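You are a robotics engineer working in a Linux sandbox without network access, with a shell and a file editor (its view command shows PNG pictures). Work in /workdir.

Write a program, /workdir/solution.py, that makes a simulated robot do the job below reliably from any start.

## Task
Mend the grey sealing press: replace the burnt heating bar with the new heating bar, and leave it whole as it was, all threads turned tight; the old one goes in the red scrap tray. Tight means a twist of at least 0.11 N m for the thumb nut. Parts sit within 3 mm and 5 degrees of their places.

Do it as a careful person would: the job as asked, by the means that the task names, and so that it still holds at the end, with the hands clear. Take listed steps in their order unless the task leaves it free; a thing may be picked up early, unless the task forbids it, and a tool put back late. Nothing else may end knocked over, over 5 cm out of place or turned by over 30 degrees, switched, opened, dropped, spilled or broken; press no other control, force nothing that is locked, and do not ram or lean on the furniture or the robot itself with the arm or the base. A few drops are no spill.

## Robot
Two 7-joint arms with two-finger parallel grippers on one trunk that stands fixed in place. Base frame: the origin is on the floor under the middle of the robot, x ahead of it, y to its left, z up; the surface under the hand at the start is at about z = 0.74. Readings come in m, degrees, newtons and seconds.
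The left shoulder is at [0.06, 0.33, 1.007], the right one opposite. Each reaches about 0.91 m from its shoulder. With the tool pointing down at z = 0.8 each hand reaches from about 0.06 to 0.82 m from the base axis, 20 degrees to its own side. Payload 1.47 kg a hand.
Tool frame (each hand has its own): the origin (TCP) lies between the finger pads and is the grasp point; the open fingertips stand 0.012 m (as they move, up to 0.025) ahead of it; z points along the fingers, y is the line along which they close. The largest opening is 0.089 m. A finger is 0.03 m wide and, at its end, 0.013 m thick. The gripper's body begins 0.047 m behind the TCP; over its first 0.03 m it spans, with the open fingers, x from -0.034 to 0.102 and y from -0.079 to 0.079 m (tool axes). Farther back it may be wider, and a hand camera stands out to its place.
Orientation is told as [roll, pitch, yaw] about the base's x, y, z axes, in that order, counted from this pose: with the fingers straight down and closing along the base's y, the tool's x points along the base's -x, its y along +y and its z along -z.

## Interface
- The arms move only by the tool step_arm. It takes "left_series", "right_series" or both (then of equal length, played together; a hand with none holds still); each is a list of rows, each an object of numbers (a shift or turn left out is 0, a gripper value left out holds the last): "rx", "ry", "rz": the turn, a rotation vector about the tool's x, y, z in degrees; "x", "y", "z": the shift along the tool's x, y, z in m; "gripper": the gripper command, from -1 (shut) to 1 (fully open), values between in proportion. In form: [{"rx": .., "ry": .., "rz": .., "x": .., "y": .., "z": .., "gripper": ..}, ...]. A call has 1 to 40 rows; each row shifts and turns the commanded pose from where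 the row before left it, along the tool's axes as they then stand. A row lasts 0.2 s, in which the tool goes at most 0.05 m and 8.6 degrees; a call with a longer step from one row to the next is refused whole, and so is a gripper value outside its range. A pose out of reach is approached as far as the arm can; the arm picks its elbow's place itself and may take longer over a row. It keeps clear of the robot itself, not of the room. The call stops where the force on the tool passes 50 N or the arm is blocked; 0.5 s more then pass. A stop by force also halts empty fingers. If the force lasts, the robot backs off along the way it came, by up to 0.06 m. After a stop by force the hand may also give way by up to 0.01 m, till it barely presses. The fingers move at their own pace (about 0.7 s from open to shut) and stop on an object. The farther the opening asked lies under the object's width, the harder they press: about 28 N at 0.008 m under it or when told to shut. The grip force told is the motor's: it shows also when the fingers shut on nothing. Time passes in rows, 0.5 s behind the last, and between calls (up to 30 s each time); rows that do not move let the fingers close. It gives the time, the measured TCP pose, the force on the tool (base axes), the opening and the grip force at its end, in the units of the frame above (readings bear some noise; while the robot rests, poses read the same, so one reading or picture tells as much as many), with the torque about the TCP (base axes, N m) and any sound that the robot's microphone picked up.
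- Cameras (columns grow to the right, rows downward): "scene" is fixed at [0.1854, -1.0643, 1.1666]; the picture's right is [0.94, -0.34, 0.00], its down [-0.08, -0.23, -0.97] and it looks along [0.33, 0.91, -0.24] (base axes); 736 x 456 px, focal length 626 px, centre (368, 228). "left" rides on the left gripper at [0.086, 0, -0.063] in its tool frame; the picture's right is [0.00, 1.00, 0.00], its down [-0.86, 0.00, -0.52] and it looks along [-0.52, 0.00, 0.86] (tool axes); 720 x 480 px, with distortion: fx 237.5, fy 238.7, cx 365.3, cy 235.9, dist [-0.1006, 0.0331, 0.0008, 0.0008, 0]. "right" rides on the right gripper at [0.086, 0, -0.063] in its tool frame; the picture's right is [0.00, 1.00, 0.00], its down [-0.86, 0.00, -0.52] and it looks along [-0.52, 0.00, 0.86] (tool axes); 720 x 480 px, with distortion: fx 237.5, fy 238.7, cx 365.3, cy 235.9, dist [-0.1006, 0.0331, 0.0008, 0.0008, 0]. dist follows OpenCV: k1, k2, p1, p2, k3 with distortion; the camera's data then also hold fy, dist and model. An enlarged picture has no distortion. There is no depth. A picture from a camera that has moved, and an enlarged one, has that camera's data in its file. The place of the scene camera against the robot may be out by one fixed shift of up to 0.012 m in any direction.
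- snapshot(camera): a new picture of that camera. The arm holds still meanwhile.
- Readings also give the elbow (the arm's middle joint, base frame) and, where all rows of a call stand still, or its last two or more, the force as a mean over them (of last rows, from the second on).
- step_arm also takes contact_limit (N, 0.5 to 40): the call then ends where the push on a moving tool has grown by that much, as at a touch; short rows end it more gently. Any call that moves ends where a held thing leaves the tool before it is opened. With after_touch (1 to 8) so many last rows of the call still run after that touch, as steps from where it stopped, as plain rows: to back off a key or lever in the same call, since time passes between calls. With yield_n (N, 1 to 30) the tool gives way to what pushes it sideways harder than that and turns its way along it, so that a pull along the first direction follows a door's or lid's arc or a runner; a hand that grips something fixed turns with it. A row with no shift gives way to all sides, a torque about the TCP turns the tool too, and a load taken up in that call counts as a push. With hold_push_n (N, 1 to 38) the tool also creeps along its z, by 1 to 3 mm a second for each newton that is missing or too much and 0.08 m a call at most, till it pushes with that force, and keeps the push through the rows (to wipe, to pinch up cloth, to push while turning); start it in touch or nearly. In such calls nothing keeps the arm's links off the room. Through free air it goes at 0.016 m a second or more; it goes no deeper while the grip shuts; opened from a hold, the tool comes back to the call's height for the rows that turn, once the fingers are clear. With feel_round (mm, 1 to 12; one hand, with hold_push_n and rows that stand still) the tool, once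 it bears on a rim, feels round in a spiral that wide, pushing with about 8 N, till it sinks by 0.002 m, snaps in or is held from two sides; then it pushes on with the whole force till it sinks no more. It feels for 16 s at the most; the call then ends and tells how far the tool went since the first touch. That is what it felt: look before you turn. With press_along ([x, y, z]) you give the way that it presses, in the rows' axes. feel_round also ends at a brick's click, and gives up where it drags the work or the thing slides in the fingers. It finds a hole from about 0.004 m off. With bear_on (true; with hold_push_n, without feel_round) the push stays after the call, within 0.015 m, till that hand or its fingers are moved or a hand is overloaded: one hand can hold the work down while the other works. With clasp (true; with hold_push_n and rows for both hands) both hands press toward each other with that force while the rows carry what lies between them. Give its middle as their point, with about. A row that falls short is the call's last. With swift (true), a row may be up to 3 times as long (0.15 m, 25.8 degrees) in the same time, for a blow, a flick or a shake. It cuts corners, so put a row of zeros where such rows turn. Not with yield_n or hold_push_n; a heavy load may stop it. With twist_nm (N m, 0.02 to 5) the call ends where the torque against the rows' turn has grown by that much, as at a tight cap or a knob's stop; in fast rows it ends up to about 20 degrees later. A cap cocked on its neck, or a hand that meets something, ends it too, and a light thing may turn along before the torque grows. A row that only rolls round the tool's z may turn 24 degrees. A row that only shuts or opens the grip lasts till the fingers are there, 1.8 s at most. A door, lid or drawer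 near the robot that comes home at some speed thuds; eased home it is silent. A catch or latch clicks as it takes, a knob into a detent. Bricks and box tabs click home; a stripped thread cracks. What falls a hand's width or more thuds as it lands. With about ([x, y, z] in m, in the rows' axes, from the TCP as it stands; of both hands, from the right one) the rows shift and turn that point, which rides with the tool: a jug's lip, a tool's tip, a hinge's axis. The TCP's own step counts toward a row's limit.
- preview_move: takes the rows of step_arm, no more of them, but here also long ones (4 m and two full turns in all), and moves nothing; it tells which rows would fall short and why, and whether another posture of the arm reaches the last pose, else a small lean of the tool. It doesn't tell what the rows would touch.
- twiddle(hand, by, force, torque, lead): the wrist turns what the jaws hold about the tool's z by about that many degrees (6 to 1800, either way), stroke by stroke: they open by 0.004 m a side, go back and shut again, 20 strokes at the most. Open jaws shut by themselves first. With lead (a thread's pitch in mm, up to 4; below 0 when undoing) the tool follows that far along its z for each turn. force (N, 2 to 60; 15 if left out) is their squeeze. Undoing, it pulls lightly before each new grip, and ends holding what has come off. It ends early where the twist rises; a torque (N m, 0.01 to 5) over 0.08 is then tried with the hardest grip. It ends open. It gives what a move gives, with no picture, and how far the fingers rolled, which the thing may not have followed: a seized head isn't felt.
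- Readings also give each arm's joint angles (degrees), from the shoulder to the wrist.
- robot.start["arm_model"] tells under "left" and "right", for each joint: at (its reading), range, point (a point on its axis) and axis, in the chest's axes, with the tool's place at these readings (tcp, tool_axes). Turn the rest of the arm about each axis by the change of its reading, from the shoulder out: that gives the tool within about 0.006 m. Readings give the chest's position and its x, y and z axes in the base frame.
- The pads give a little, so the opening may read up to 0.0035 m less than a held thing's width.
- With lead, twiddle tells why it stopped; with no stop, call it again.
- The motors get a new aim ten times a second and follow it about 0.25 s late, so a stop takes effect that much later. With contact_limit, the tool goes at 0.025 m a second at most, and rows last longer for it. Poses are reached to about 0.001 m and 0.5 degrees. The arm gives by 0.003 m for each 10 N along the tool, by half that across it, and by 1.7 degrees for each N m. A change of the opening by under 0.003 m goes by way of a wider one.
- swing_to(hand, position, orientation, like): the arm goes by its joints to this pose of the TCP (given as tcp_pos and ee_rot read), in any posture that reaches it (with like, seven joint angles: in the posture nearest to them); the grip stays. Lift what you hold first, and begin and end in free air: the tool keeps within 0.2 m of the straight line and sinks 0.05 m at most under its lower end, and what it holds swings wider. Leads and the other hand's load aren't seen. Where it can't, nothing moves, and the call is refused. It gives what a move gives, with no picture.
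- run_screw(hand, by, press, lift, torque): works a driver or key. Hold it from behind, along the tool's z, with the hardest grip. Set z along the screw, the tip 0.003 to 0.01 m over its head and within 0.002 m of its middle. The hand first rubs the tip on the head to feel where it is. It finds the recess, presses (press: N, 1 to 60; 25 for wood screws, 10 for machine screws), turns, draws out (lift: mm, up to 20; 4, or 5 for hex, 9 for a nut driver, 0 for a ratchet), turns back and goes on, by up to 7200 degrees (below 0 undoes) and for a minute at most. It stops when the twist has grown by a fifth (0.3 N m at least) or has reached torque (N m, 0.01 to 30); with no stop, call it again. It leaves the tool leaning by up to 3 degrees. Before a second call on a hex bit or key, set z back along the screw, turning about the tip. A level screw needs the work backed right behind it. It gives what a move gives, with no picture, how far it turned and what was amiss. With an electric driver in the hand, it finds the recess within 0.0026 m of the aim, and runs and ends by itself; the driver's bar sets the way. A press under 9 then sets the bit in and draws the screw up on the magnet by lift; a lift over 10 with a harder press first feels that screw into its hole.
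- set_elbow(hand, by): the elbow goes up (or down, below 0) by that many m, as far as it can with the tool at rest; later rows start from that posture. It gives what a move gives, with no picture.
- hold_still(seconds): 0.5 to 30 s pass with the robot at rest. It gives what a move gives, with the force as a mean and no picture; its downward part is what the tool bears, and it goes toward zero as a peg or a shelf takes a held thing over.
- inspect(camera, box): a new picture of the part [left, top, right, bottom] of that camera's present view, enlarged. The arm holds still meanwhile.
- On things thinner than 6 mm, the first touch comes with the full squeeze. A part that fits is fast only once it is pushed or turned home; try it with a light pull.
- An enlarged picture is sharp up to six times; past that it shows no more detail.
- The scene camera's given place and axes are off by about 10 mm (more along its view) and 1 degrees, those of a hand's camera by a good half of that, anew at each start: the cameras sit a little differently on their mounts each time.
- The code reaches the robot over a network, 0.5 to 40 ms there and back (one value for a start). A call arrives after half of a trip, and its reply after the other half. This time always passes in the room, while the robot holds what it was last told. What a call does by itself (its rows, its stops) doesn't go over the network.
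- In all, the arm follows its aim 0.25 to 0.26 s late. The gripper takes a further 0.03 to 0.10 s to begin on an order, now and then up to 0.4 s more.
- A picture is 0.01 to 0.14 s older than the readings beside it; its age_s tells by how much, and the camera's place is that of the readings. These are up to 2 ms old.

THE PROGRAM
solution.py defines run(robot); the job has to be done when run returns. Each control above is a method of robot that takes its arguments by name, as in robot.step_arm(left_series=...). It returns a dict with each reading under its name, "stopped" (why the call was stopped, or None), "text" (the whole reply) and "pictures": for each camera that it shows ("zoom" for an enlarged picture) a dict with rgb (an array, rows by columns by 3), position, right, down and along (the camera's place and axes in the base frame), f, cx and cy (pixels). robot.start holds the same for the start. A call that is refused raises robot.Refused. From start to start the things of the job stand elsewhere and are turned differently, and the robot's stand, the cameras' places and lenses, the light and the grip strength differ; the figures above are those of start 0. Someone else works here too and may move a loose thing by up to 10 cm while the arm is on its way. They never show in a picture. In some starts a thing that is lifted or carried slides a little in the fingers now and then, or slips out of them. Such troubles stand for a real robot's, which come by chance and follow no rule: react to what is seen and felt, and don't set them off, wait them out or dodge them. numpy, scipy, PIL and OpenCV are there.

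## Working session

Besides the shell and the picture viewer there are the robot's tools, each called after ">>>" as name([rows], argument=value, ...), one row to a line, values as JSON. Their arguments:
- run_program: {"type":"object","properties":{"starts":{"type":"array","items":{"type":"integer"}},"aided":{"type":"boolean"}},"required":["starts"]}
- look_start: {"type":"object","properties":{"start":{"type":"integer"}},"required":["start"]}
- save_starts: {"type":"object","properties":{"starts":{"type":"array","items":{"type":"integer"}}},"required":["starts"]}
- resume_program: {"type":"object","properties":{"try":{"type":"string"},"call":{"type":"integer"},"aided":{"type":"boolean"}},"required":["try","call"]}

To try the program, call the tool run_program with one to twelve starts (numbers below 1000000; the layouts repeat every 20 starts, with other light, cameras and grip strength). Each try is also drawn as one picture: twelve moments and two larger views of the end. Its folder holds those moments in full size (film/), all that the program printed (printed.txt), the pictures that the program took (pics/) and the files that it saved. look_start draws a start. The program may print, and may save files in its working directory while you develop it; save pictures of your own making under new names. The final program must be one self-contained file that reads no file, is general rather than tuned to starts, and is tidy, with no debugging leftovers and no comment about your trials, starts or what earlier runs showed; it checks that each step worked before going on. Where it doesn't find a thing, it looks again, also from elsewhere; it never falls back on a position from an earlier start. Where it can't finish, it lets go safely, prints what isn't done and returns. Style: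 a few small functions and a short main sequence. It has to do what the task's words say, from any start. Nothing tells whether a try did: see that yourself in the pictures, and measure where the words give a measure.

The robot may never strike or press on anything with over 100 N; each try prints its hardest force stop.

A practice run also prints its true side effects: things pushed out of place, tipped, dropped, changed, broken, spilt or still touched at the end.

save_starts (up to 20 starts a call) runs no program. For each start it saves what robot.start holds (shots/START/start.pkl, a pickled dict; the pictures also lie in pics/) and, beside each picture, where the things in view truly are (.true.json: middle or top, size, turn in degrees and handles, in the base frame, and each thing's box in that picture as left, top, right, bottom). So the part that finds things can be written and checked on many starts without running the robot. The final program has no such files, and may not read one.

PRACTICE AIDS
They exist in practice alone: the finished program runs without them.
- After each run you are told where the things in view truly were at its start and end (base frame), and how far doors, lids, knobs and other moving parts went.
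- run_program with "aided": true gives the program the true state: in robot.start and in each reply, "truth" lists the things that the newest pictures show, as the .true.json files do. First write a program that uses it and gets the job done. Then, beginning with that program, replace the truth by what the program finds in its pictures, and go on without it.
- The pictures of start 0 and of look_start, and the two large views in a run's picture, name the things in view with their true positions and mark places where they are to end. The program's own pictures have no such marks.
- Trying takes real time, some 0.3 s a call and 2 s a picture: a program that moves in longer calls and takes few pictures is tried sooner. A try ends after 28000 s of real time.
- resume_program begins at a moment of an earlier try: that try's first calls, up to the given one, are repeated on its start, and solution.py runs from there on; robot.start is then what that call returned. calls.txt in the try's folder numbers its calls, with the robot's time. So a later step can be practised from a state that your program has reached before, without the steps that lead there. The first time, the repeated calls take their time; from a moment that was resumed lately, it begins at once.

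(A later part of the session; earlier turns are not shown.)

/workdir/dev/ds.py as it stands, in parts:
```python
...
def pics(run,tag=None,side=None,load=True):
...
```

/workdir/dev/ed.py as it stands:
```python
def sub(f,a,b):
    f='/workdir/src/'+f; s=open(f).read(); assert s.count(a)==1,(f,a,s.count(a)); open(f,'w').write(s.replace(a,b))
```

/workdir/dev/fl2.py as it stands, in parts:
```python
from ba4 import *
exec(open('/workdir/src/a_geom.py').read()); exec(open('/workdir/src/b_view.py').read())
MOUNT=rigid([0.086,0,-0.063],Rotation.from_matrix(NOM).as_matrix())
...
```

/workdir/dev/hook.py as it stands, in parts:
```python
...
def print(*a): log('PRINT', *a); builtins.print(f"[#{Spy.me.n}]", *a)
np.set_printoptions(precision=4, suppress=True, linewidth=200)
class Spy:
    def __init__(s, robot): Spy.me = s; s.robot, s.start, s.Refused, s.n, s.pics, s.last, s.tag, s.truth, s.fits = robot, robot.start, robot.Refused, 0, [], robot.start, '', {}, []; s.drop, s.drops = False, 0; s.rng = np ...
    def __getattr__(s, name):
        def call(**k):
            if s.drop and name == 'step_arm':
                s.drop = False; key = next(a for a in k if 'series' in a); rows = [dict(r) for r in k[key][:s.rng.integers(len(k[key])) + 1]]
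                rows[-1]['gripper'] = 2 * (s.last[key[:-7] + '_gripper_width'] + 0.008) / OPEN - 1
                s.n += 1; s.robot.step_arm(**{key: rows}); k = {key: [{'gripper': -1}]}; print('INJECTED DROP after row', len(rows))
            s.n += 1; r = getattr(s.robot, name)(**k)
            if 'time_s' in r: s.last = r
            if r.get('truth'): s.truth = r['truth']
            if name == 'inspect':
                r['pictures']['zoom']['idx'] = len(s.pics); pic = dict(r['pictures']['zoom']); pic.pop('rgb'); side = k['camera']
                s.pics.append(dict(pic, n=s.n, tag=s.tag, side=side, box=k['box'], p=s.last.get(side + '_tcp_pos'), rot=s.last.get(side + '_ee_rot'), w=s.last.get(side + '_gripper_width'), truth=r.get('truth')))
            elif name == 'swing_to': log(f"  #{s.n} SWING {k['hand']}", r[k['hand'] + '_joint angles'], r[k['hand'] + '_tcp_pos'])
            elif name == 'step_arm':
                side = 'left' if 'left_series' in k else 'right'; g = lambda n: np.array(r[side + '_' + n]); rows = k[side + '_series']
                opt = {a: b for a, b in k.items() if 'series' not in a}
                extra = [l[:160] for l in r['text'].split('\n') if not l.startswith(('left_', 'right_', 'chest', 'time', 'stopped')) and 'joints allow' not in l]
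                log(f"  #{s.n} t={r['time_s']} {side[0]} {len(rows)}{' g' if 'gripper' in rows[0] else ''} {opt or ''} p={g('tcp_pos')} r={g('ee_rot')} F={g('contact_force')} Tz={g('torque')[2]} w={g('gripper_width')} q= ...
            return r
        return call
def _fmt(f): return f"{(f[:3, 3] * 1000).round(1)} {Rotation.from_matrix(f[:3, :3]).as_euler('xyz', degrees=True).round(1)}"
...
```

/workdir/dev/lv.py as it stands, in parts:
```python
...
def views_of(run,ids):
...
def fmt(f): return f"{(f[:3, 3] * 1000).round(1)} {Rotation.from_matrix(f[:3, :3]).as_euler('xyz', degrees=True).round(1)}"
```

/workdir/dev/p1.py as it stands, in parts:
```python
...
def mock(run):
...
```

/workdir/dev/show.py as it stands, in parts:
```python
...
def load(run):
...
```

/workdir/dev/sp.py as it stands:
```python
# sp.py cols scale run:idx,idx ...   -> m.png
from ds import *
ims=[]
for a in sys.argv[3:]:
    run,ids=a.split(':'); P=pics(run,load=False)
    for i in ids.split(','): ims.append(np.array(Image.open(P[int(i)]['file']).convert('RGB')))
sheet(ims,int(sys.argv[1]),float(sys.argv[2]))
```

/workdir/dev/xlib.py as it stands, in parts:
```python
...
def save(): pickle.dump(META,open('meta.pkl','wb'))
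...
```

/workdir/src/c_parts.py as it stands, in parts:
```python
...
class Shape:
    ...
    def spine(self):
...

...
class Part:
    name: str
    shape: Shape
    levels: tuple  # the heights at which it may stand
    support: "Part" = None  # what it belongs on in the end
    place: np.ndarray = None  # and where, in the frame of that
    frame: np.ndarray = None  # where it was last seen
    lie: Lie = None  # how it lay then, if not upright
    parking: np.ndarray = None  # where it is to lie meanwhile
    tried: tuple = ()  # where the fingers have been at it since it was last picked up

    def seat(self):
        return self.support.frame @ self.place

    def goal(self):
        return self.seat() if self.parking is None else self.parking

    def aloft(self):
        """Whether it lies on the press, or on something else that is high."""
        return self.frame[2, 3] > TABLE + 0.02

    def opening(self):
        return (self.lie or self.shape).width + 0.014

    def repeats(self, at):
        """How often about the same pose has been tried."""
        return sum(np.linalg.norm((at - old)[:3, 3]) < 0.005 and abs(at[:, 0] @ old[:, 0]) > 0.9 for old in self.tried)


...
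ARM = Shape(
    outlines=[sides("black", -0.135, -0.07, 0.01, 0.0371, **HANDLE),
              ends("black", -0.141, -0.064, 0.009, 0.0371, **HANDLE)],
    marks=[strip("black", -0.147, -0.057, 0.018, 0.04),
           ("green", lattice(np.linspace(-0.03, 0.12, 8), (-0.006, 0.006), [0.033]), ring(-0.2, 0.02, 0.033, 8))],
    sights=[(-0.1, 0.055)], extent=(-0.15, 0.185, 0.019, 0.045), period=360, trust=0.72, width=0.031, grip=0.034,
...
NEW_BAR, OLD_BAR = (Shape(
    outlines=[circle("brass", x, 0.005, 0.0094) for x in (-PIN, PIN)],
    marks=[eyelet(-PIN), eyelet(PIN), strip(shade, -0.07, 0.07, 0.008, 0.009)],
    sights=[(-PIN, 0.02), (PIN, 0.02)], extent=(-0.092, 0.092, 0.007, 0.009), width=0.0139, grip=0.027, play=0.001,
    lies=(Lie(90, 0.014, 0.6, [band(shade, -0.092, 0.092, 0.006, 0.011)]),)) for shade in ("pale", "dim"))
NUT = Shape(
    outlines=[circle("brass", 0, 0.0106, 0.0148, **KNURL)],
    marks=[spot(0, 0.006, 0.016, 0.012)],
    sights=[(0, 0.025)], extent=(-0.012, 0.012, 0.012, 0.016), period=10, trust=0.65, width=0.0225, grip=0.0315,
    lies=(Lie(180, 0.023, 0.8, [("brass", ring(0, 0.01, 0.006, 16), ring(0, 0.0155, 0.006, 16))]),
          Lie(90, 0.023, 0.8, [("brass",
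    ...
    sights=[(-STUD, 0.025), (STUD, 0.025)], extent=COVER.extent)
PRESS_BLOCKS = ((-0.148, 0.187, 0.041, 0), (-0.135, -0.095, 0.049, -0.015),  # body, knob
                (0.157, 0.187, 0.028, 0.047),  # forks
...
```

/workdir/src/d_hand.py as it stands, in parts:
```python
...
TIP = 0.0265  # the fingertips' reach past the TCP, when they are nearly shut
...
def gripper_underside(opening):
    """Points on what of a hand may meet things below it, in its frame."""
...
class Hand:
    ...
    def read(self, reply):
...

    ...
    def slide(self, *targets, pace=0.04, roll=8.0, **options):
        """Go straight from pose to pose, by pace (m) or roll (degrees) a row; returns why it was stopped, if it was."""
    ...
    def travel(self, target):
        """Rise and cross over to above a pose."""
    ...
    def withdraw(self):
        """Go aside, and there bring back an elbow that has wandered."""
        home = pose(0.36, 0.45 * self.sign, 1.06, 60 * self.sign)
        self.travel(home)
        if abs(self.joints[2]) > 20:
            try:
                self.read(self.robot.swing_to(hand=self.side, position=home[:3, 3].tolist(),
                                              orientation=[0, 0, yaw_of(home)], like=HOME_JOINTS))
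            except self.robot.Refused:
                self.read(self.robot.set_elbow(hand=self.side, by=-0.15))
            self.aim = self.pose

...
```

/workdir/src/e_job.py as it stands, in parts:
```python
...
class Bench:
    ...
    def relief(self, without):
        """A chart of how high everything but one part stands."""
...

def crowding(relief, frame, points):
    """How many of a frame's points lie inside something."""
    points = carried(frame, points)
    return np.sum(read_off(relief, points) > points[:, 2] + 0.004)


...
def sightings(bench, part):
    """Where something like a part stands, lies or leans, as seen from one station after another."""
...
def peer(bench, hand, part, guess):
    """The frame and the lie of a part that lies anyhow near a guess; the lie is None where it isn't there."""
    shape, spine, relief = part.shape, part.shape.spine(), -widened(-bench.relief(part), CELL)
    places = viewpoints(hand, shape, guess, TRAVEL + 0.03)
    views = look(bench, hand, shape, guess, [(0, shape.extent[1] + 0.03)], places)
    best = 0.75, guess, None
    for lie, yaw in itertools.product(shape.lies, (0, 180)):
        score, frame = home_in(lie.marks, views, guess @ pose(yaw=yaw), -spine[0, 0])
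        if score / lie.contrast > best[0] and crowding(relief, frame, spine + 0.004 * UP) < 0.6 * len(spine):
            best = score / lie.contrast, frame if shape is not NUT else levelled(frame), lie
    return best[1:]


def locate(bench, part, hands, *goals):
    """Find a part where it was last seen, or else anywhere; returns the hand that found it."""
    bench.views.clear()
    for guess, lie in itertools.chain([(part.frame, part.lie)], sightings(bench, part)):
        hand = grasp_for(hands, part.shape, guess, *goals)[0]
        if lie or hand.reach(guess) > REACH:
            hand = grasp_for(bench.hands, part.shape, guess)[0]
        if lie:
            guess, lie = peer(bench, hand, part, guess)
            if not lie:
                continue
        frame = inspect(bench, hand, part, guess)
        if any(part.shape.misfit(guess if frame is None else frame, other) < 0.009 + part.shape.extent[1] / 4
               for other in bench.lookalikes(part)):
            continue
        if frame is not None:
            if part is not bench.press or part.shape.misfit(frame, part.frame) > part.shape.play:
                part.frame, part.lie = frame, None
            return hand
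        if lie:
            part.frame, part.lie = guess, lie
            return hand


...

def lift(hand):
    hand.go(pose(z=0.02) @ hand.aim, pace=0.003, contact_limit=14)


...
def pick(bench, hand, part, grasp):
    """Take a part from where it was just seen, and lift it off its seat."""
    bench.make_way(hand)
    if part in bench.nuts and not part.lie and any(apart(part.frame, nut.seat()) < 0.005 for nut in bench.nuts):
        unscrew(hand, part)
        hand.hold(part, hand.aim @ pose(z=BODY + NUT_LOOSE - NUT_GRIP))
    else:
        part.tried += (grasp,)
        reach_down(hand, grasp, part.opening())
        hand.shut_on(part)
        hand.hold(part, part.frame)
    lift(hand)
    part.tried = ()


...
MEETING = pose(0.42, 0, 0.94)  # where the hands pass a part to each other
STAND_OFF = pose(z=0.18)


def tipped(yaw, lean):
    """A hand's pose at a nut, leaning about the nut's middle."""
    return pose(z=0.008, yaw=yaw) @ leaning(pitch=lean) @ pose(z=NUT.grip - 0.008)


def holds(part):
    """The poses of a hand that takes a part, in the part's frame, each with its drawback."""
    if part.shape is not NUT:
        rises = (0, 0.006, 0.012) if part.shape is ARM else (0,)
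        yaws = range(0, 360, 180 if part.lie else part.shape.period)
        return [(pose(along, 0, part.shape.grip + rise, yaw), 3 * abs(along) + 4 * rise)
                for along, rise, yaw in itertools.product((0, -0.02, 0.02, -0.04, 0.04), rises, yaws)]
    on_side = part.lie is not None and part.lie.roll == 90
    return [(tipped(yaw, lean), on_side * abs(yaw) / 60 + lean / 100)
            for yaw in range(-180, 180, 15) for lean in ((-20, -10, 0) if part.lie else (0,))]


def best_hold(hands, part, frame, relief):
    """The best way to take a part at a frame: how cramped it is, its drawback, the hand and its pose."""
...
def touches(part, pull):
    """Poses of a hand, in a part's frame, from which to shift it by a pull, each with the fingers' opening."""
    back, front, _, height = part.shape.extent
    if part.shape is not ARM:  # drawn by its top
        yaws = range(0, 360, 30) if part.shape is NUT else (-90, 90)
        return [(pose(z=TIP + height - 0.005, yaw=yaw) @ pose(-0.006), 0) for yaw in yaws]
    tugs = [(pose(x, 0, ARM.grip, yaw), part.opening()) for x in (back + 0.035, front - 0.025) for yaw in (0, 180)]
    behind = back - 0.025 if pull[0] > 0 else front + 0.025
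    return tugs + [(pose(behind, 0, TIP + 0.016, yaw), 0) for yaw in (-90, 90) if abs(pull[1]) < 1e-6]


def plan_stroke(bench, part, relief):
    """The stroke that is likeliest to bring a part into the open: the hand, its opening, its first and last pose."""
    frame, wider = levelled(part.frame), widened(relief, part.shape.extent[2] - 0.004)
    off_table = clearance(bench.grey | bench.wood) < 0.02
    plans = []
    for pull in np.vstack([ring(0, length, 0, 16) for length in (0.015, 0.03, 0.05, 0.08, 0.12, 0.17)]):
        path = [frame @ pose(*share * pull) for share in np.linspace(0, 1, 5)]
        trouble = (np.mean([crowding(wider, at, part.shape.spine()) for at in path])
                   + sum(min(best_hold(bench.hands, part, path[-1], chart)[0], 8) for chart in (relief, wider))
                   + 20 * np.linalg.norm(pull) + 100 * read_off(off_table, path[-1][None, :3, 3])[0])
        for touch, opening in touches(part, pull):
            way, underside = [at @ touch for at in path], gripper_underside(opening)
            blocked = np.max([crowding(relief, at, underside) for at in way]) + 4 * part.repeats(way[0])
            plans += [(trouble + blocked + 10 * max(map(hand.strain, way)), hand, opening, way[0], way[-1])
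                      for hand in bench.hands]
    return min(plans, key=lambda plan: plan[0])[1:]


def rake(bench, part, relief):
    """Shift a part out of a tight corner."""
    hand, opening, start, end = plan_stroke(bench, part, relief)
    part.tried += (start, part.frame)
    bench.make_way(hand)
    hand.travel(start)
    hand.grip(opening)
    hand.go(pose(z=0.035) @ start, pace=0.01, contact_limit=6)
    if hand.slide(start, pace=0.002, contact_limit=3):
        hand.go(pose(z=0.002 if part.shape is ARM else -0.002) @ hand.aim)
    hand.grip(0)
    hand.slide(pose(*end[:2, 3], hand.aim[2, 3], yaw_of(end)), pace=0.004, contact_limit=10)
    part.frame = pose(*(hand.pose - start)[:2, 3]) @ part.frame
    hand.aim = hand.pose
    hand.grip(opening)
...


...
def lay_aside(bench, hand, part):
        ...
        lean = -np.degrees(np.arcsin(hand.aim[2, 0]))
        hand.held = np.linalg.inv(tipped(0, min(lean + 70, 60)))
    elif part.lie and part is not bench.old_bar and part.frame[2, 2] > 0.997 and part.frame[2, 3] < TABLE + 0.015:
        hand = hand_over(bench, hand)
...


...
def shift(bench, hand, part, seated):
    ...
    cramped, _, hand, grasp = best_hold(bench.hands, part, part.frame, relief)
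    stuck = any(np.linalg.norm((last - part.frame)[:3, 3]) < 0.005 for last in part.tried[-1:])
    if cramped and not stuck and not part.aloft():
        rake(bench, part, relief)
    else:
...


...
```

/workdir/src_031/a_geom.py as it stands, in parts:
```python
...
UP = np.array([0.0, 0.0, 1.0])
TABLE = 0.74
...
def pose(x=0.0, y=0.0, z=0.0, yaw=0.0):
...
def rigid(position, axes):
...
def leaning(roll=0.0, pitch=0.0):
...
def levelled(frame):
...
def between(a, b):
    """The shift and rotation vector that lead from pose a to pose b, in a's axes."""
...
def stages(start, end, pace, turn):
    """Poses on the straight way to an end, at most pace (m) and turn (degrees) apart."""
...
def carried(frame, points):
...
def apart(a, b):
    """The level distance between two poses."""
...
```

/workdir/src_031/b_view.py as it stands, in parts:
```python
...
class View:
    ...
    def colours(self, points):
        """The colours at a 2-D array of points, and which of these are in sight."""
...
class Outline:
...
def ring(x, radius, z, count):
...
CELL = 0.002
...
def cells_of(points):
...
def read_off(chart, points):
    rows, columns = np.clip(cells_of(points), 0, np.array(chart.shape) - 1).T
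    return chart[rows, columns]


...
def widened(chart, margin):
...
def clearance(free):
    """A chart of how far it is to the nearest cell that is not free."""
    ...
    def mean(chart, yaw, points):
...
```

```bash
cd /workdir; cp -r src src_033; cd dev; cat > e34.py <<'E'
from ed import sub
sub('b_view.py', """    rows, columns = np.clip(cells_of(points), 0, np.array(chart.shape) - 1).T
    return chart[rows, columns]""", """    cells = np.clip(cells_of(points), 0, np.array(chart.shape) - 1)
    return chart[cells[..., 0], cells[..., 1]]""")
sub('e_job.py', '''def crowding(relief, frame, points):
    """How many of a frame's points lie inside something."""
    points = carried(frame, points)
    return np.sum(read_off(relief, points) > points[:, 2] + 0.004)''', '''def crowding(relief, frames, points):
    """How many of its points lie inside something, for a frame or for each in an array of frames."""
    points = points @ np.swapaxes(frames[..., :3, :3], -1, -2) + frames[..., None, :3, 3]
    return np.sum(read_off(relief, points) > points[..., 2] + 0.004, axis=-1)''')
sub('d_hand.py', """        self.travel(home)
        if abs(self.joints[2]) > 20:
""", """        try:
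            self.travel(home)
        except Trouble:  # a joint at its end may keep the hand from turning
            self.slide(*(rigid([*end[:2, 3], home[2, 3]], self.aim[:3, :3]) for end in (self.aim, home)))
        if abs(self.joints[2]) > 20 or np.linalg.norm(between(self.pose, home)) > 0.1:
""")
sub('c_parts.py', """    tried: tuple = ()  # where the fingers have been at it since it was last picked up
""", """    tried: tuple = ()  # where the fingers have been at it since it was last picked up
    raked: tuple = ()  # where it lay before each stroke that was to shift it, since then
""")
sub('e_job.py', """        if score / lie.contrast > best[0] and crowding(relief, frame, spine + 0.004 * UP) < 0.6 * len(spine):
            best = score / lie.contrast, frame if shape is not NUT else levelled(frame), lie
""", """        gaps = carried(frame, spine)[:, 2] - read_off(relief, carried(frame, spine))
        if score / lie.contrast > best[0] and np.mean(gaps < -0.008) < 0.6:
            frame = pose(z=-gaps.min() * (0 < gaps.min() < 0.016)) @ frame  # it must rest on something
            best = score / lie.contrast, frame if shape is not NUT else levelled(frame), lie
""")
sub('e_job.py', """    for guess, lie in itertools.chain([(part.frame, part.lie)], sightings(bench, part)):
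""", """    for guess, lie in itertools.chain([(part.frame, part.lie)], part.raked[-1:], sightings(bench, part)):
""")
sub('e_job.py', """    lift(hand)
    part.tried = ()
""", """    lift(hand)
    part.tried = part.raked = ()
""")
sub('e_job.py', '''def tipped(yaw, lean):
    """A hand's pose at a nut, leaning about the nut's middle."""
    return pose(z=0.008, yaw=yaw) @ leaning(pitch=lean) @ pose(z=NUT.grip - 0.008)


''', '')
sub('e_job.py', """STAND_OFF = pose(z=0.18)
""", """STAND_OFF = pose(z=0.18)
NUT_MIDDLE = 0.008
""")
sub('e_job.py', """    return [(tipped(yaw, lean), on_side * abs(yaw) / 60 + lean / 100)
            for yaw in range(-180, 180, 15) for lean in ((-20, -10, 0) if part.lie else (0,))]
""", """    leans, offsets = (-20, -10, 0) if part.lie else (0,), (0, -0.006, 0.006, -0.011, 0.011)
    return [(pose(z=NUT_MIDDLE, yaw=yaw) @ leaning(pitch=lean) @ pose(offset, 0, NUT.grip - NUT_MIDDLE),
             on_side * abs(yaw) / 60 + lean / 100 + 80 * abs(offset))
            for yaw, lean, offset in itertools.product(range(-180, 180, 15), leans, offsets)]
""")
sub('e_job.py', """        return [(pose(z=TIP + height - 0.005, yaw=yaw) @ pose(-0.006), 0) for yaw in yaws]
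""", """        return [(pose(z=TIP + height - 0.005, yaw=yaw) @ pose(back), 0) for yaw in yaws for back in (-0.006, -0.012)]
""")
old = open('/workdir/src/e_job.py').read()
a = old.index("    frame, wider = levelled(part.frame), widened(relief, part.shape.extent[2] - 0.004)")
b = old.index("def rake(")
sub('e_job.py', old[a:b], """    frame, spine = levelled(part.frame), part.shape.spine()
    wider, off_table = widened(relief, part.shape.extent[2] - 0.004), clearance(bench.grey | bench.wood) < 0.02
    grasps, fingers = np.array([hold for hold, _ in holds(part)]), gripper_underside(part.opening())
    plans = []
    for pull in np.vstack([ring(0, length, 0, 16) for length in (0.015, 0.03, 0.05, 0.08, 0.12, 0.17)]):
        path = np.array([frame, *stages(frame, frame @ pose(*pull), 0.004, 1)])
        crossings = crowding(relief, path @ np.linalg.inv(frame) @ part.frame, spine)
        trouble = (crowding(wider, path, spine).mean() + 2 * np.maximum(crossings - crossings[0], 0).sum()
                   + sum(min(crowding(chart, path[-1] @ grasps, fingers).min(), 8) for chart in (relief, wider))
                   + 20 * np.linalg.norm(pull) + 100 * read_off(off_table, path[-1, :3, 3]))
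        for touch, opening in touches(part, pull):
            way, underside = path @ touch, gripper_underside(opening)
            blocked = 4 * crowding(relief, way, underside).max() + 0.2 * crowding(wider, way, underside).mean()
            plans += [(trouble + blocked + 4 * part.repeats(way[0]) + 10 * max(map(hand.strain, way[[0, -1]])),
                       hand, opening, way[0], way[-1]) for hand in bench.hands]
    return min(plans, key=lambda plan: plan[0])[1:]


""")
sub('e_job.py', """    part.tried += (start, part.frame)
""", """    part.tried += (start,)
    part.raked += ((part.frame, part.lie),)
""")
sub('e_job.py', """    if hand.slide(start, pace=0.002, contact_limit=3):
""", """    if hand.slide(start if part.shape is ARM else pose(z=-0.006) @ start, pace=0.002, contact_limit=3):
""")
sub('e_job.py', """        hand.held = np.linalg.inv(tipped(0, min(lean + 70, 60)))
""", """        middle = carried(hand.held, NUT_MIDDLE * UP)
        hand.held = pose(*middle) @ leaning(pitch=-min(lean + 70, 60)) @ pose(z=-NUT_MIDDLE)
""")
sub('e_job.py', """    stuck = any(np.linalg.norm((last - part.frame)[:3, 3]) < 0.005 for last in part.tried[-1:])
    if cramped and not stuck and not part.aloft():
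""", """    stuck = sum(apart(frame, part.frame) < 0.005 for frame, _ in part.raked) > len(part.tried) - len(part.raked)
    if cramped and not stuck and not part.aloft():
""")
E
python e34.py; cd ..; ./mk.sh; awk 'length>120' src/*.py
```

```text
1483 solution.py
```

```bash
cd /workdir; diff -r src_033 src; python -m pyflakes solution.py | head
```

```text
diff -r src_033/b_view.py src/b_view.py
187,188c187,188
<     rows, columns = np.clip(cells_of(points), 0, np.array(chart.shape) - 1).T
<     return chart[rows, columns]
---
>     cells = np.clip(cells_of(points), 0, np.array(chart.shape) - 1)
>     return chart[cells[..., 0], cells[..., 1]]
diff -r src_033/c_parts.py src/c_parts.py
56a57
>     raked: tuple = ()  # where it lay before each stroke that was to shift it, since then
diff -r src_033/d_hand.py src/d_hand.py
163,164c163,167
<         self.travel(home)
<         if abs(self.joints[2]) > 20:
---
>         try:
>             self.travel(home)
>         except Trouble:  # a joint at its end may keep the hand from turning
>             self.slide(*(rigid([*end[:2, 3], home[2, 3]], self.aim[:3, :3]) for end in (self.aim, home)))
>         if abs(self.joints[2]) > 20 or np.linalg.norm(between(self.pose, home)) > 0.1:
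diff -r src_033/e_job.py src/e_job.py
81,84c81,84
< def crowding(relief, frame, points):
<     """How many of a frame's points lie inside something."""
<     points = carried(frame, points)
<     return np.sum(read_off(relief, points) > points[:, 2] + 0.004)
---
> def crowding(relief, frames, points):
>     """How many of its points lie inside something, for a frame or for each in an array of frames."""
>     points = points @ np.swapaxes(frames[..., :3, :3], -1, -2) + frames[..., None, :3, 3]
>     return np.sum(read_off(relief, points) > points[..., 2] + 0.004, axis=-1)
222c222,224
<         if score / lie.contrast > best[0] and crowding(relief, frame, spine + 0.004 * UP) < 0.6 * len(spine):
---
>         gaps = carried(frame, spine)[:, 2] - read_off(relief, carried(frame, spine))
>         if score / lie.contrast > best[0] and np.mean(gaps < -0.008) < 0.6:
>             frame = pose(z=-gaps.min() * (0 < gaps.min() < 0.016)) @ frame  # it must rest on something
230c232
<     for guess, lie in itertools.chain([(part.frame, part.lie)], sightings(bench, part)):
---
>     for guess, lie in itertools.chain([(part.frame, part.lie)], part.raked[-1:], sightings(bench, part)):
293c295
<     part.tried = ()
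---
>     part.tried = part.raked = ()
414,418c416
< 
< 
< def tipped(yaw, lean):
<     """A hand's pose at a nut, leaning about the nut's middle."""
<     return pose(z=0.008, yaw=yaw) @ leaning(pitch=lean) @ pose(z=NUT.grip - 0.008)
---
> NUT_MIDDLE = 0.008
429,430c427,430
<     return [(tipped(yaw, lean), on_side * abs(yaw) / 60 + lean / 100)
<             for yaw in range(-180, 180, 15) for lean in ((-20, -10, 0) if part.lie else (0,))]
---
>     leans, offsets = (-20, -10, 0) if part.lie else (0,), (0, -0.006, 0.006, -0.011, 0.011)
>     return [(pose(z=NUT_MIDDLE, yaw=yaw) @ leaning(pitch=lean) @ pose(offset, 0, NUT.grip - NUT_MIDDLE),
>              on_side * abs(yaw) / 60 + lean / 100 + 80 * abs(offset))
>             for yaw, lean, offset in itertools.product(range(-180, 180, 15), leans, offsets)]
449c449
<         return [(pose(z=TIP + height - 0.005, yaw=yaw) @ pose(-0.006), 0) for yaw in yaws]
---
>         return [(pose(z=TIP + height - 0.005, yaw=yaw) @ pose(back), 0) for yaw in yaws for back in (-0.006, -0.012)]
457,458c457,459
<     frame, wider = levelled(part.frame), widened(relief, part.shape.extent[2] - 0.004)
<     off_table = clearance(bench.grey | bench.wood) < 0.02
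---
>     frame, spine = levelled(part.frame), part.shape.spine()
>     wider, off_table = widened(relief, part.shape.extent[2] - 0.004), clearance(bench.grey | bench.wood) < 0.02
>     grasps, fingers = np.array([hold for hold, _ in holds(part)]), gripper_underside(part.opening())
461,464c462,466
<         path = [frame @ pose(*share * pull) for share in np.linspace(0, 1, 5)]
<         trouble = (np.mean([crowding(wider, at, part.shape.spine()) for at in path])
<                    + sum(min(best_hold(bench.hands, part, path[-1], chart)[0], 8) for chart in (relief, wider))
<                    + 20 * np.linalg.norm(pull) + 100 * read_off(off_table, path[-1][None, :3, 3])[0])
---
>         path = np.array([frame, *stages(frame, frame @ pose(*pull), 0.004, 1)])
>         crossings = crowding(relief, path @ np.linalg.inv(frame) @ part.frame, spine)
>         trouble = (crowding(wider, path, spine).mean() + 2 * np.maximum(crossings - crossings[0], 0).sum()
>                    + sum(min(crowding(chart, path[-1] @ grasps, fingers).min(), 8) for chart in (relief, wider))
>                    + 20 * np.linalg.norm(pull) + 100 * read_off(off_table, path[-1, :3, 3]))
466,469c468,471
<             way, underside = [at @ touch for at in path], gripper_underside(opening)
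<             blocked = np.max([crowding(relief, at, underside) for at in way]) + 4 * part.repeats(way[0])
<             plans += [(trouble + blocked + 10 * max(map(hand.strain, way)), hand, opening, way[0], way[-1])
<                       for hand in bench.hands]
---
>             way, underside = path @ touch, gripper_underside(opening)
>             blocked = 4 * crowding(relief, way, underside).max() + 0.2 * crowding(wider, way, underside).mean()
>             plans += [(trouble + blocked + 4 * part.repeats(way[0]) + 10 * max(map(hand.strain, way[[0, -1]])),
>                        hand, opening, way[0], way[-1]) for hand in bench.hands]
476c478,479
<     part.tried += (start, part.frame)
---
>     part.tried += (start,)
>     part.raked += ((part.frame, part.lie),)
481c484
<     if hand.slide(start, pace=0.002, contact_limit=3):
---
>     if hand.slide(start if part.shape is ARM else pose(z=-0.006) @ start, pace=0.002, contact_limit=3):
539c542,543
<         hand.held = np.linalg.inv(tipped(0, min(lean + 70, 60)))
---
>         middle = carried(hand.held, NUT_MIDDLE * UP)
>         hand.held = pose(*middle) @ leaning(pitch=-min(lean + 70, 60)) @ pose(z=-NUT_MIDDLE)
578c582
<     stuck = any(np.linalg.norm((last - part.frame)[:3, 3]) < 0.005 for last in part.tried[-1:])
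---
>     stuck = sum(apart(frame, part.frame) < 0.005 for frame, _ in part.raked) > len(part.tried) - len(part.raked)
python3.13: No module named pyflakes
```

```bash
cd /workdir/dev; cat > e35.py <<'E'
from ed import sub
sub('c_parts.py', "    raked: tuple = ()  # where it lay before each stroke that was to shift it, since then\n", "    raked: tuple = ()  # its frame and lie before the stroke that was to shift it, if that was the last thing done\n")
sub('e_job.py', "part.raked[-1:], sightings", "part.raked, sightings")
sub('e_job.py', "    part.tried = part.raked = ()\n", "    part.tried = ()\n")
sub('e_job.py', "        part.tried += (grasp,)\n", "        part.tried, part.raked = (*part.tried, grasp), ()\n")
sub('e_job.py', """    part.tried += (start,)
    part.raked += ((part.frame, part.lie),)
""", """    part.tried, part.raked = (*part.tried, start), ((part.frame, part.lie),)
""")
sub('e_job.py', "    stuck = sum(apart(frame, part.frame) < 0.005 for frame, _ in part.raked) > len(part.tried) - len(part.raked)\n", "    stuck = any(apart(frame, part.frame) < 0.005 for frame, _ in part.raked)\n")
E
python e35.py; cat > p3.py <<'E'
from p1 import *
def show(b,part,n=2):
    rel=widened(b.relief(part),CELL); t=time.time()
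    c,d,h,g=best_hold(b.hands,part,part.frame,rel); print(' hold',c,round(d,2),h.side,fmt(g),'in part',fmt(np.linalg.inv(part.frame)@g),round(time.time()-t,2))
    for k in range(n):
        t=time.time(); h,o,s,e=plan_stroke(b,part,rel); print('  stroke',h.side,o,fmt(s),'->',fmt(e),round(time.time()-t,1)); part.tried+=(s,)
    part.tried=()
def setup(run):
    b=mock(run); b.arm.frame=pose(0.3,0.4,TABLE); print(run,'press',fmt(b.press.frame),'tray',fmt(b.tray.frame)); return b
b=setup('033_start252'); n=b.nuts[0]; n.lie=NUT.lies[1]
for f in (pose(0.5002,-0.0486,TABLE,-107.7),pose(0.4984,-0.0547,TABLE,-105),pose(0.4905,-0.0687,TABLE,-165.6)): n.frame=f; show(b,n)
b=setup('033_start255'); n=b.nuts[0]; n.lie=NUT.lies[0]; n.frame=pose(0.5712,-0.0895,TABLE,0); show(b,n)
b=setup('033_start257'); n=b.nuts[0]; n.lie=NUT.lies[0]; n.frame=pose(0.5802,-0.1805,TABLE,0); show(b,n)
b=setup('033_start256'); n=b.old_bar; n.lie=OLD_BAR.lies[0]; n.frame=pose(0.4316,-0.1312,TABLE,90); show(b,n)
b=mock('031_start228'); b.tray.frame=pose(0.446,-0.009,TABLE,-106); b.new_bar.frame=b.press.frame; b.old_bar.frame=b.tray.frame; print('arm',fmt(b.press.frame))
a=b.arm; a.frame=pose(0.5514,-0.0088,0.7498,99.1)@leaning(pitch=-2.3); a.lie=ARM.lies[1]; show(b,a,3)
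E
python p3.py
```

```text
033_start252 press [584.3  51.6 792. ] [ 0.  -0.  73.4] tray [ 579.9 -211.7  740. ] [ -0.    0.  172.3]
 hold 4 2.79 right [486.  -44.1 769.2] [  0.  -10.  -17.7] in part [ -0.  -14.9  29.2] [  0. -10.  90.] 0.08
  stroke right 0 [492.1 -39.7 777.5] [  0.    0.  -47.7] -> [414.2 111.3 777.5] [  0.    0.  -47.7] 2.2
  stroke right 0 [488.8 -45.  777.5] [  0.    0.  -17.7] -> [438.9 -49.1 777.5] [  0.    0.  -17.7] 2.0
 hold 4 2.41 right [487.8 -57.5 771.5] [   0.    0. -165.] in part [ 5.5 -9.5 31.5] [  0.   0. -60.] 0.07
  stroke right 0 [486.8 -51.6 777.5] [  0.   0. -15.] -> [ 383.3 -186.5  777.5] [  0.   0. -15.] 1.9
  stroke right 0 [486.8 -57.8 777.5] [ 0.  0. 15.] -> [ 383.3 -192.7  777.5] [ 0.  0. 15.] 2.0
 hold 0 1.27 right [488.3 -69.3 773.8] [   0.   -20.  -165.6] in part [ 2.3 -0.  33.8] [ -0. -20.  -0.] 0.08
  stroke right 0 [478.9 -71.7 777.5] [ 0.   0.  14.4] -> [430.4 -84.1 777.5] [ 0.   0.  14.4] 1.9
  stroke right 0 [478.9 -71.7 777.5] [ 0.   0.  14.4] -> [430.4 -84.1 777.5] [ 0.   0.  14.4] 1.9
033_start255 press [536.4  50.2 792. ] [ 0.  -0.  81.8] tray [385.3 -84.5 740. ] [ 0.  -0.  92.6]
 hold 0 1.22 right [573.2 -90.6 773.8] [  0. -20. -30.] in part [ 2.  -1.1 33.8] [  0. -20. -30.] 0.07
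  stroke right 0 [581.6 -95.5 777.5] [  0.   0. 150.] -> [ 581.6 -215.5  777.5] [  0.   0. 150.] 1.9
  stroke right 0 [581.6 -95.5 777.5] [  0.   0. 150.] -> [ 581.6 -215.5  777.5] [  0.   0. 150.] 1.9
033_start257 press [624.6 -56.  792. ] [ 0.   0.  92.9] tray [496.1 -97.4 740. ] [ 0.   0.  90.6]
 hold 4 1.16 right [ 561.8 -180.5  766.3] [  0. -20.   0.] in part [-18.4   0.   26.3] [  0. -20.   0.] 0.08
  stroke right 0 [ 569.8 -186.5  777.5] [ 0.  0. 30.] -> [ 569.8 -356.5  777.5] [ 0.  0. 30.] 1.9
  stroke right 0 [ 568.2 -180.5  777.5] [0. 0. 0.] -> [ 568.2 -350.5  777.5] [0. 0. 0.] 1.9
033_start256 press [561.2 -99.5 792. ] [  0.    0.  107.6] tray [ 380.8 -154.6  740. ] [ 0.   0.  89.9]
 hold 8 0.42 right [ 431.6 -131.2  767. ] [  0.   0. -90.] in part [ 0.  0. 27.] [  0.   0. 180.] 0.0
  stroke right 0 [ 443.6 -131.2  770.5] [  0.   0. 180.] -> [ 471.3 -142.7  770.5] [  0.   0. 180.] 0.4
  stroke right 0 [ 443.6 -131.2  770.5] [  0.   0. 180.] -> [ 471.3 -142.7  770.5] [  0.   0. 180.] 0.4
arm [603.5  56.3 792. ] [ -0.   -0.  105.1]
 hold 12 0.61 right [551.7 -10.4 789.8] [  0.    2.3 -80.9] in part [ 0.  0. 40.] [  0.   0. 180.] 0.01
  stroke right 0.053 [ 569.6 -122.4  783.8] [  0.    0.  -80.9] -> [ 588.6 -240.8  783.8] [  0.    0.  -80.9] 0.5
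  stroke right 0.053 [ 569.6 -122.4  783.8] [  0.    0.  -80.9] -> [ 588.6 -240.8  783.8] [  0.    0.  -80.9] 0.4
  stroke right 0.053 [ 569.6 -122.4  783.8] [  0.    0.  -80.9] -> [ 588.6 -240.8  783.8] [  0.    0.  -80.9] 0.4
```

```bash
cd /workdir; ls shots | head -30; python - <<'E'
import json,glob
for f in sorted(glob.glob('/workdir/shots/12/pics/*right*.true.json')+glob.glob('/workdir/shots/12/*right*.true.json')):
    d=json.load(open(f))
    for t in (d if isinstance(d,list) else d.get('things',d)): print(t)
E
```

```text
0
1
10
11
12
13
14
15
16
17
18
19
2
3
4
5
6
7
8
9
{'name': 'grey press body', 'centre': [0.586, 0.071, 0.789], 'size': [0.332, 0.088, 0.099], 'yaw': -107.0, 'tilt': 0, 'foot_top_z': [0.74, 0.839], 'box': [381, 179, 588, 288]}
{'name': 'new heating bar', 'centre': [0.399, -0.007, 0.756], 'size': [0.184, 0.014, 0.009], 'yaw': -92.0, 'tilt': 0, 'foot_top_z': [0.752, 0.761], 'box': [384, 98, 518, 116]}
{'name': 'cloth cover', 'centre': [0.584, 0.051, 0.798], 'size': [0.258, 0.025, 0.012], 'yaw': -107.0, 'tilt': 0, 'foot_top_z': [0.792, 0.804], 'box': [402, 208, 542, 249]}
{'name': 'press arm', 'centre': [0.588, 0.065, 0.827], 'size': [0.33, 0.052, 0.045], 'yaw': -107.0, 'tilt': 0, 'foot_top_z': [0.804, 0.849], 'box': [387, 213, 583, 283]}
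{'name': 'thumb nut', 'centre': [0.617, 0.162, 0.803], 'size': [0.023, 0.023, 0.016], 'yaw': -107.0, 'tilt': 0, 'foot_top_z': [0.795, 0.811]}
{'name': 'thumb nut', 'centre': [0.551, -0.06, 0.803], 'size': [0.023, 0.023, 0.016], 'yaw': -107.0, 'tilt': 0, 'foot_top_z': [0.795, 0.811], 'box': [406, 212, 417, 217]}
{'name': 'scrap tray', 'top': [0.58, -0.212, 0.744], 'size': [0.239, 0.079], 'yaw': 172.0}
{'name': 'yellow sample cone', 'centre': [0.437, 0.315, 0.806], 'size': [0.046, 0.046, 0.1], 'yaw': -90.0, 'tilt': 0, 'foot_top_z': [0.756, 0.856], 'box': [654, 108, 859, 171]}
{'name': 'blue sample cone', 'centre': [0.513, 0.315, 0.806], 'size': [0.046, 0.046, 0.1], 'yaw': -90.0, 'tilt': 0, 'foot_top_z': [0.756, 0.856], 'box': [622, 183, 742, 227]}
{'name': 'red sample cone', 'centre': [0.589, 0.315, 0.806], 'size': [0.046, 0.046, 0.1], 'yaw': -90.0, 'tilt': 0, 'foot_top_z': [0.756, 0.856], 'box': [599, 225, 684, 270]}
{'name': 'red scrap tray', 'centre': [0.58, -0.212, 0.751], 'size': [0.245, 0.085, 0.022], 'yaw': 172.0, 'tilt': 0, 'foot_top_z': [0.74, 0.762], 'box': [288, 147, 347, 281]}
{'name': 'card rest', 'centre': [0.399, -0.007, 0.746], 'size': [0.14, 0.044, 0.012], 'yaw': -92.0, 'tilt': 0, 'foot_top_z': [0.74, 0.752], 'box': [397, 86, 501, 126]}
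{'name': 'cone carrier', 'centre': [0.551, 0.315, 0.782], 'size': [0.08, 0.3, 0.085], 'yaw': -90.0, 'tilt': 0, 'foot_top_z': [0.74, 0.825], 'box': [558, 89, 836, 304]}
{'name': 'green sample cone', 'centre': [0.665, 0.315, 0.806], 'size': [0.046, 0.046, 0.1], 'yaw': -90.0, 'tilt': 0, 'foot_top_z': [0.756, 0.856], 'box': [581, 258, 647, 305]}
{'name': 'toothpick pot', 'centre': [0.426, 0.47, 0.769], 'size': [0.028, 0.028, 0.058], 'yaw': -90.0, 'tilt': 0, 'foot_top_z': [0.74, 0.798], 'box': [801, 95, 863, 130]}
{'name': 'leaflet', 'centre': [0.85, -0.051, 0.873], 'size': [0.42, 0.193, 0.265], 'yaw': -89.0, 'tilt': 0, 'foot_top_z': [0.74, 1.005], 'box': [285, 287, 506, 448]}
```

```bash
cd /workdir/dev; python - <<'E'
from lv import *
P=pics('033_start252',load=False)
print([(i,p['n'],p['box']) for i,p in enumerate(P) if 295<p['n']<335])
P=pics('033_start257',load=False)
print([(i,p['n'],p['box']) for i,p in enumerate(P) if 235<p['n']<260])
E
```

```text
[(57, 297, [298, 108, 423, 192]), (58, 300, [350, 81, 498, 180]), (59, 303, [289, 84, 434, 181]), (60, 306, [225, 82, 374, 182]), (61, 309, [373, 94, 493, 174]), (62, 312, [303, 94, 423, 174]), (63, 322, [348, 79, 498, 179]), (64, 325, [288, 79, 435, 177]), (65, 328, [223, 82, 373, 182]), (66, 331, [368, 97, 488, 177]), (67, 334, [301, 97, 421, 177])]
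[(45, 237, [304, 99, 424, 179]), (46, 240, [390, 106, 532, 201]), (47, 243, [292, 102, 426, 192]), (48, 246, [350, 85, 502, 186]), (49, 249, [290, 87, 437, 185]), (50, 252, [223, 77, 376, 179]), (51, 255, [378, 98, 498, 178]), (52, 258, [299, 99, 419, 179])]
```

```bash
cd /workdir/dev; python sp.py 3 0.7 033_start252:58,59,61 033_start257:48,49,51
```

```text
(no output)
```

View /workdir/m.png

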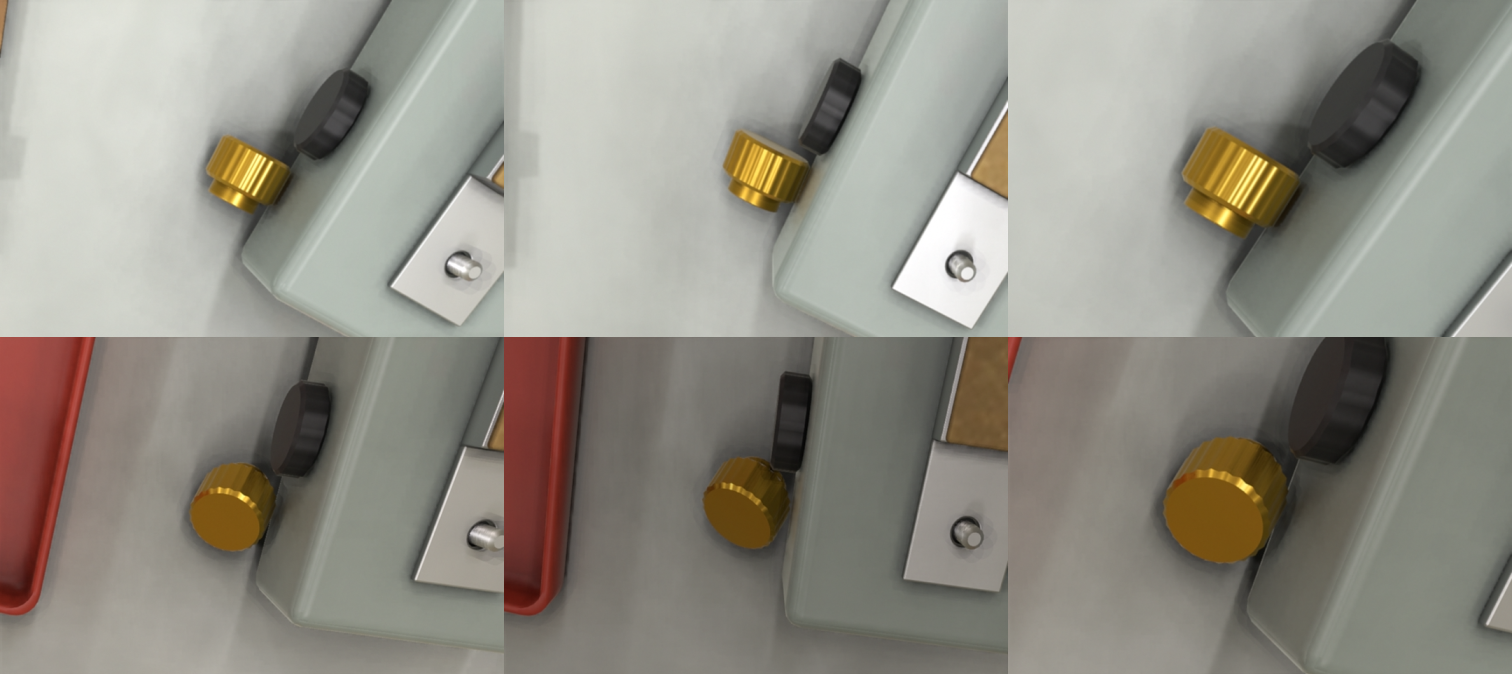

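```bash
cd /workdir/dev; cat > k1.py <<'E'
from p1 import *
ims=[]
for run,ids in (('033_start252',(58,61)),('033_start257',(48,51))):
    b=mock(run)
    for v in views_of(run,ids):
        xs,zs=np.arange(-0.16,-0.07,0.0002),np.arange(0.005,-0.06,-0.0002)
        pts=carried(b.press.frame,np.array([[(x,0.047,z) for x in xs] for z in zs]))
        im=np.clip(v.colours(pts)[0]*170,0,255).astype(np.uint8)
        for x in np.arange(-0.16,-0.07,0.01): cv2.line(im,(int((x+0.16)/0.0002),0),(int((x+0.16)/0.0002),400),(255,0,0) if abs(x+0.1)<1e-4 else (0,120,255),1)
        for z in np.arange(0,-0.06,-0.01): cv2.line(im,(0,int((0.005-z)/0.0002)),(500,int((0.005-z)/0.0002)),(255,0,0) if abs(z)<1e-4 else (0,120,255),1)
        ims.append(im)
Image.fromarray(np.vstack([np.hstack(ims[:2]),np.hstack(ims[2:])])).save('/workdir/m.png')
E
python k1.py
```

```text
(no output)
```

View /workdir/m.png

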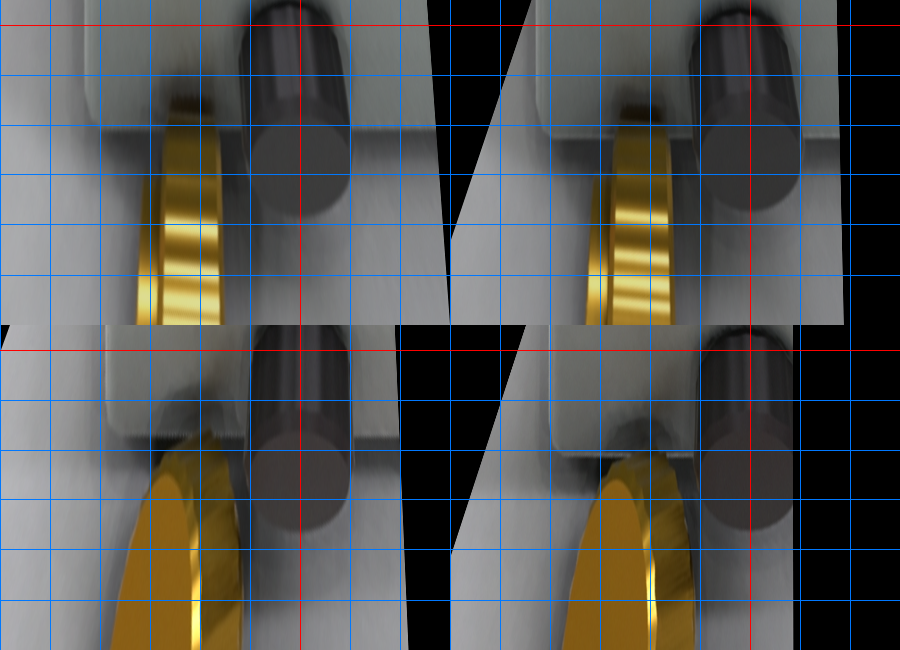

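```bash
cd /workdir/dev; cat > e36.py <<'E'
from ed import sub
sub('c_parts.py', "(-0.135, -0.095, 0.049, -0.015)", "(-0.11, -0.09, 0.047, -0.015)")
sub('e_job.py', "crowding(wider, path, spine).mean() + 2 *", "0.03 * crowding(wider, path, spine).sum() + 2 *")
sub('e_job.py', "0.2 * crowding(wider, way, underside).mean()", "0.2 * crowding(wider, way, underside).max()")
E
python e36.py; python p3.py
```

```text
033_start252 press [584.3  51.6 792. ] [ 0.  -0.  73.4] tray [ 579.9 -211.7  740. ] [ -0.    0.  172.3]
 hold 3 2.67 right [482.7 -43.  766.3] [ -0.  -20.  -17.7] in part [ -0.  -18.4  26.3] [  0. -20.  90.] 0.08
  stroke right 0 [488.5 -51.2 777.5] [ 0.   0.  12.3] -> [474.2 -46.6 777.5] [ 0.   0.  12.3] 2.0
  stroke right 0 [488.5 -51.2 777.5] [ 0.   0.  12.3] -> [474.2 -46.6 777.5] [ 0.   0.  12.3] 1.9
 hold 2 2.66 right [480.7 -49.9 766.3] [  0. -20. -15.] in part [  0.  -18.4  26.3] [  0. -20.  90.] 0.07
  stroke right 0 [486.8 -51.6 777.5] [  0.   0. -15.] -> [472.3 -47.7 777.5] [  0.   0. -15.] 1.8
  stroke right 0 [486.8 -51.6 777.5] [  0.   0. -15.] -> [472.3 -47.7 777.5] [  0.   0. -15.] 1.9
 hold 0 1.12 right [492.9 -68.7 772.1] [  0.  -20.  179.4] in part [-2.3  0.6 32.1] [  0. -20. -15.] 0.07
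  stroke right 0 [478.9 -71.7 777.5] [ 0.   0.  14.4] -> [464.3 -75.4 777.5] [ 0.   0.  14.4] 1.8
  stroke right 0 [482.1 -60.1 777.5] [  0.    0.  -45.6] -> [467.6 -63.9 777.5] [  0.    0.  -45.6] 2.0
033_start255 press [536.4  50.2 792. ] [ 0.  -0.  81.8] tray [385.3 -84.5 740. ] [ 0.  -0.  92.6]
 hold 0 1.21 right [573.4 -90.1 773.8] [  0. -20. -15.] in part [ 2.2 -0.6 33.8] [  0. -20. -15.] 0.08
  stroke right 0 [581.6 -95.5 777.5] [  0.   0. 150.] -> [ 581.6 -145.5  777.5] [  0.   0. 150.] 1.9
  stroke right 0 [583.2 -89.5 777.5] [  0.   0. 180.] -> [ 583.2 -139.5  777.5] [  0.   0. 180.] 1.9
033_start257 press [624.6 -56.  792. ] [ 0.   0.  92.9] tray [496.1 -97.4 740. ] [ 0.   0.  90.6]
 hold 2 1.31 right [ 578.  -181.1  773.8] [  -0.  -20. -165.] in part [-2.2 -0.6 33.8] [  -0.  -20. -165.] 0.08
  stroke right 0 [ 569.8 -186.5  777.5] [ 0.  0. 30.] -> [ 569.8 -236.5  777.5] [ 0.  0. 30.] 1.9
  stroke right 0 [ 568.2 -180.5  777.5] [0. 0. 0.] -> [ 568.2 -230.5  777.5] [0. 0. 0.] 1.9
033_start256 press [561.2 -99.5 792. ] [  0.    0.  107.6] tray [ 380.8 -154.6  740. ] [ 0.   0.  89.9]
 hold 8 0.42 right [ 431.6 -131.2  767. ] [  0.   0. -90.] in part [ 0.  0. 27.] [  0.   0. 180.] 0.0
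  stroke right 0 [ 443.6 -131.2  770.5] [  0.   0. 180.] -> [ 471.3 -142.7  770.5] [  0.   0. 180.] 0.3
  stroke right 0 [ 443.6 -131.2  770.5] [  0.   0. 180.] -> [ 471.3 -142.7  770.5] [  0.   0. 180.] 0.3
arm [603.5  56.3 792. ] [ -0.   -0.  105.1]
 hold 12 0.61 right [551.7 -10.4 789.8] [  0.    2.3 -80.9] in part [ 0.  0. 40.] [  0.   0. 180.] 0.01
  stroke right 0.053 [ 569.6 -122.4  783.8] [  0.    0.  -80.9] -> [ 588.6 -240.8  783.8] [  0.    0.  -80.9] 0.4
  stroke right 0.053 [ 569.6 -122.4  783.8] [  0.    0.  -80.9] -> [ 588.6 -240.8  783.8] [  0.    0.  -80.9] 0.4
  stroke right 0.053 [ 569.6 -122.4  783.8] [  0.    0.  -80.9] -> [ 588.6 -240.8  783.8] [  0.    0.  -80.9] 0.4
```

```bash
cd /workdir/dev; cat > e37.py <<'E'
from ed import sub
sub('e_job.py', "+ 20 * np.linalg.norm(pull) + 100", "+ 20 * abs(np.linalg.norm(pull) - 0.03) + 100")
E
python e37.py; python - <<'E'
s=open('/workdir/dev/hook.py').read()
s=s.replace("        def call(**k):\n","        def call(**k):\n            if s.n > CAP: raise RuntimeError('call cap')\n",1).replace("class Spy:","CAP = 1300\nclass Spy:",1)
open('/workdir/dev/hook.py','w').write(s)
E
cat > x9.py <<'E'

def mend(bench):
    hand = bench.hands[1]
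    print('start', hand.joints, _fmt(hand.pose))
    hand.withdraw()
    print('end', hand.joints, _fmt(hand.pose))
E
cd ..; ./xmk.sh dev/x9.py; sed -n 243,250p runs/033_start253/calls.txt
```

```text
1490 solution.py
243 353.9 s step_arm
244 356.1 s step_arm
245 357.2 s step_arm
246 359.4 s step_arm
247 360.1 s step_arm
248 360.8 s step_arm
249 361.6 s step_arm
250 362.3 s step_arm
```

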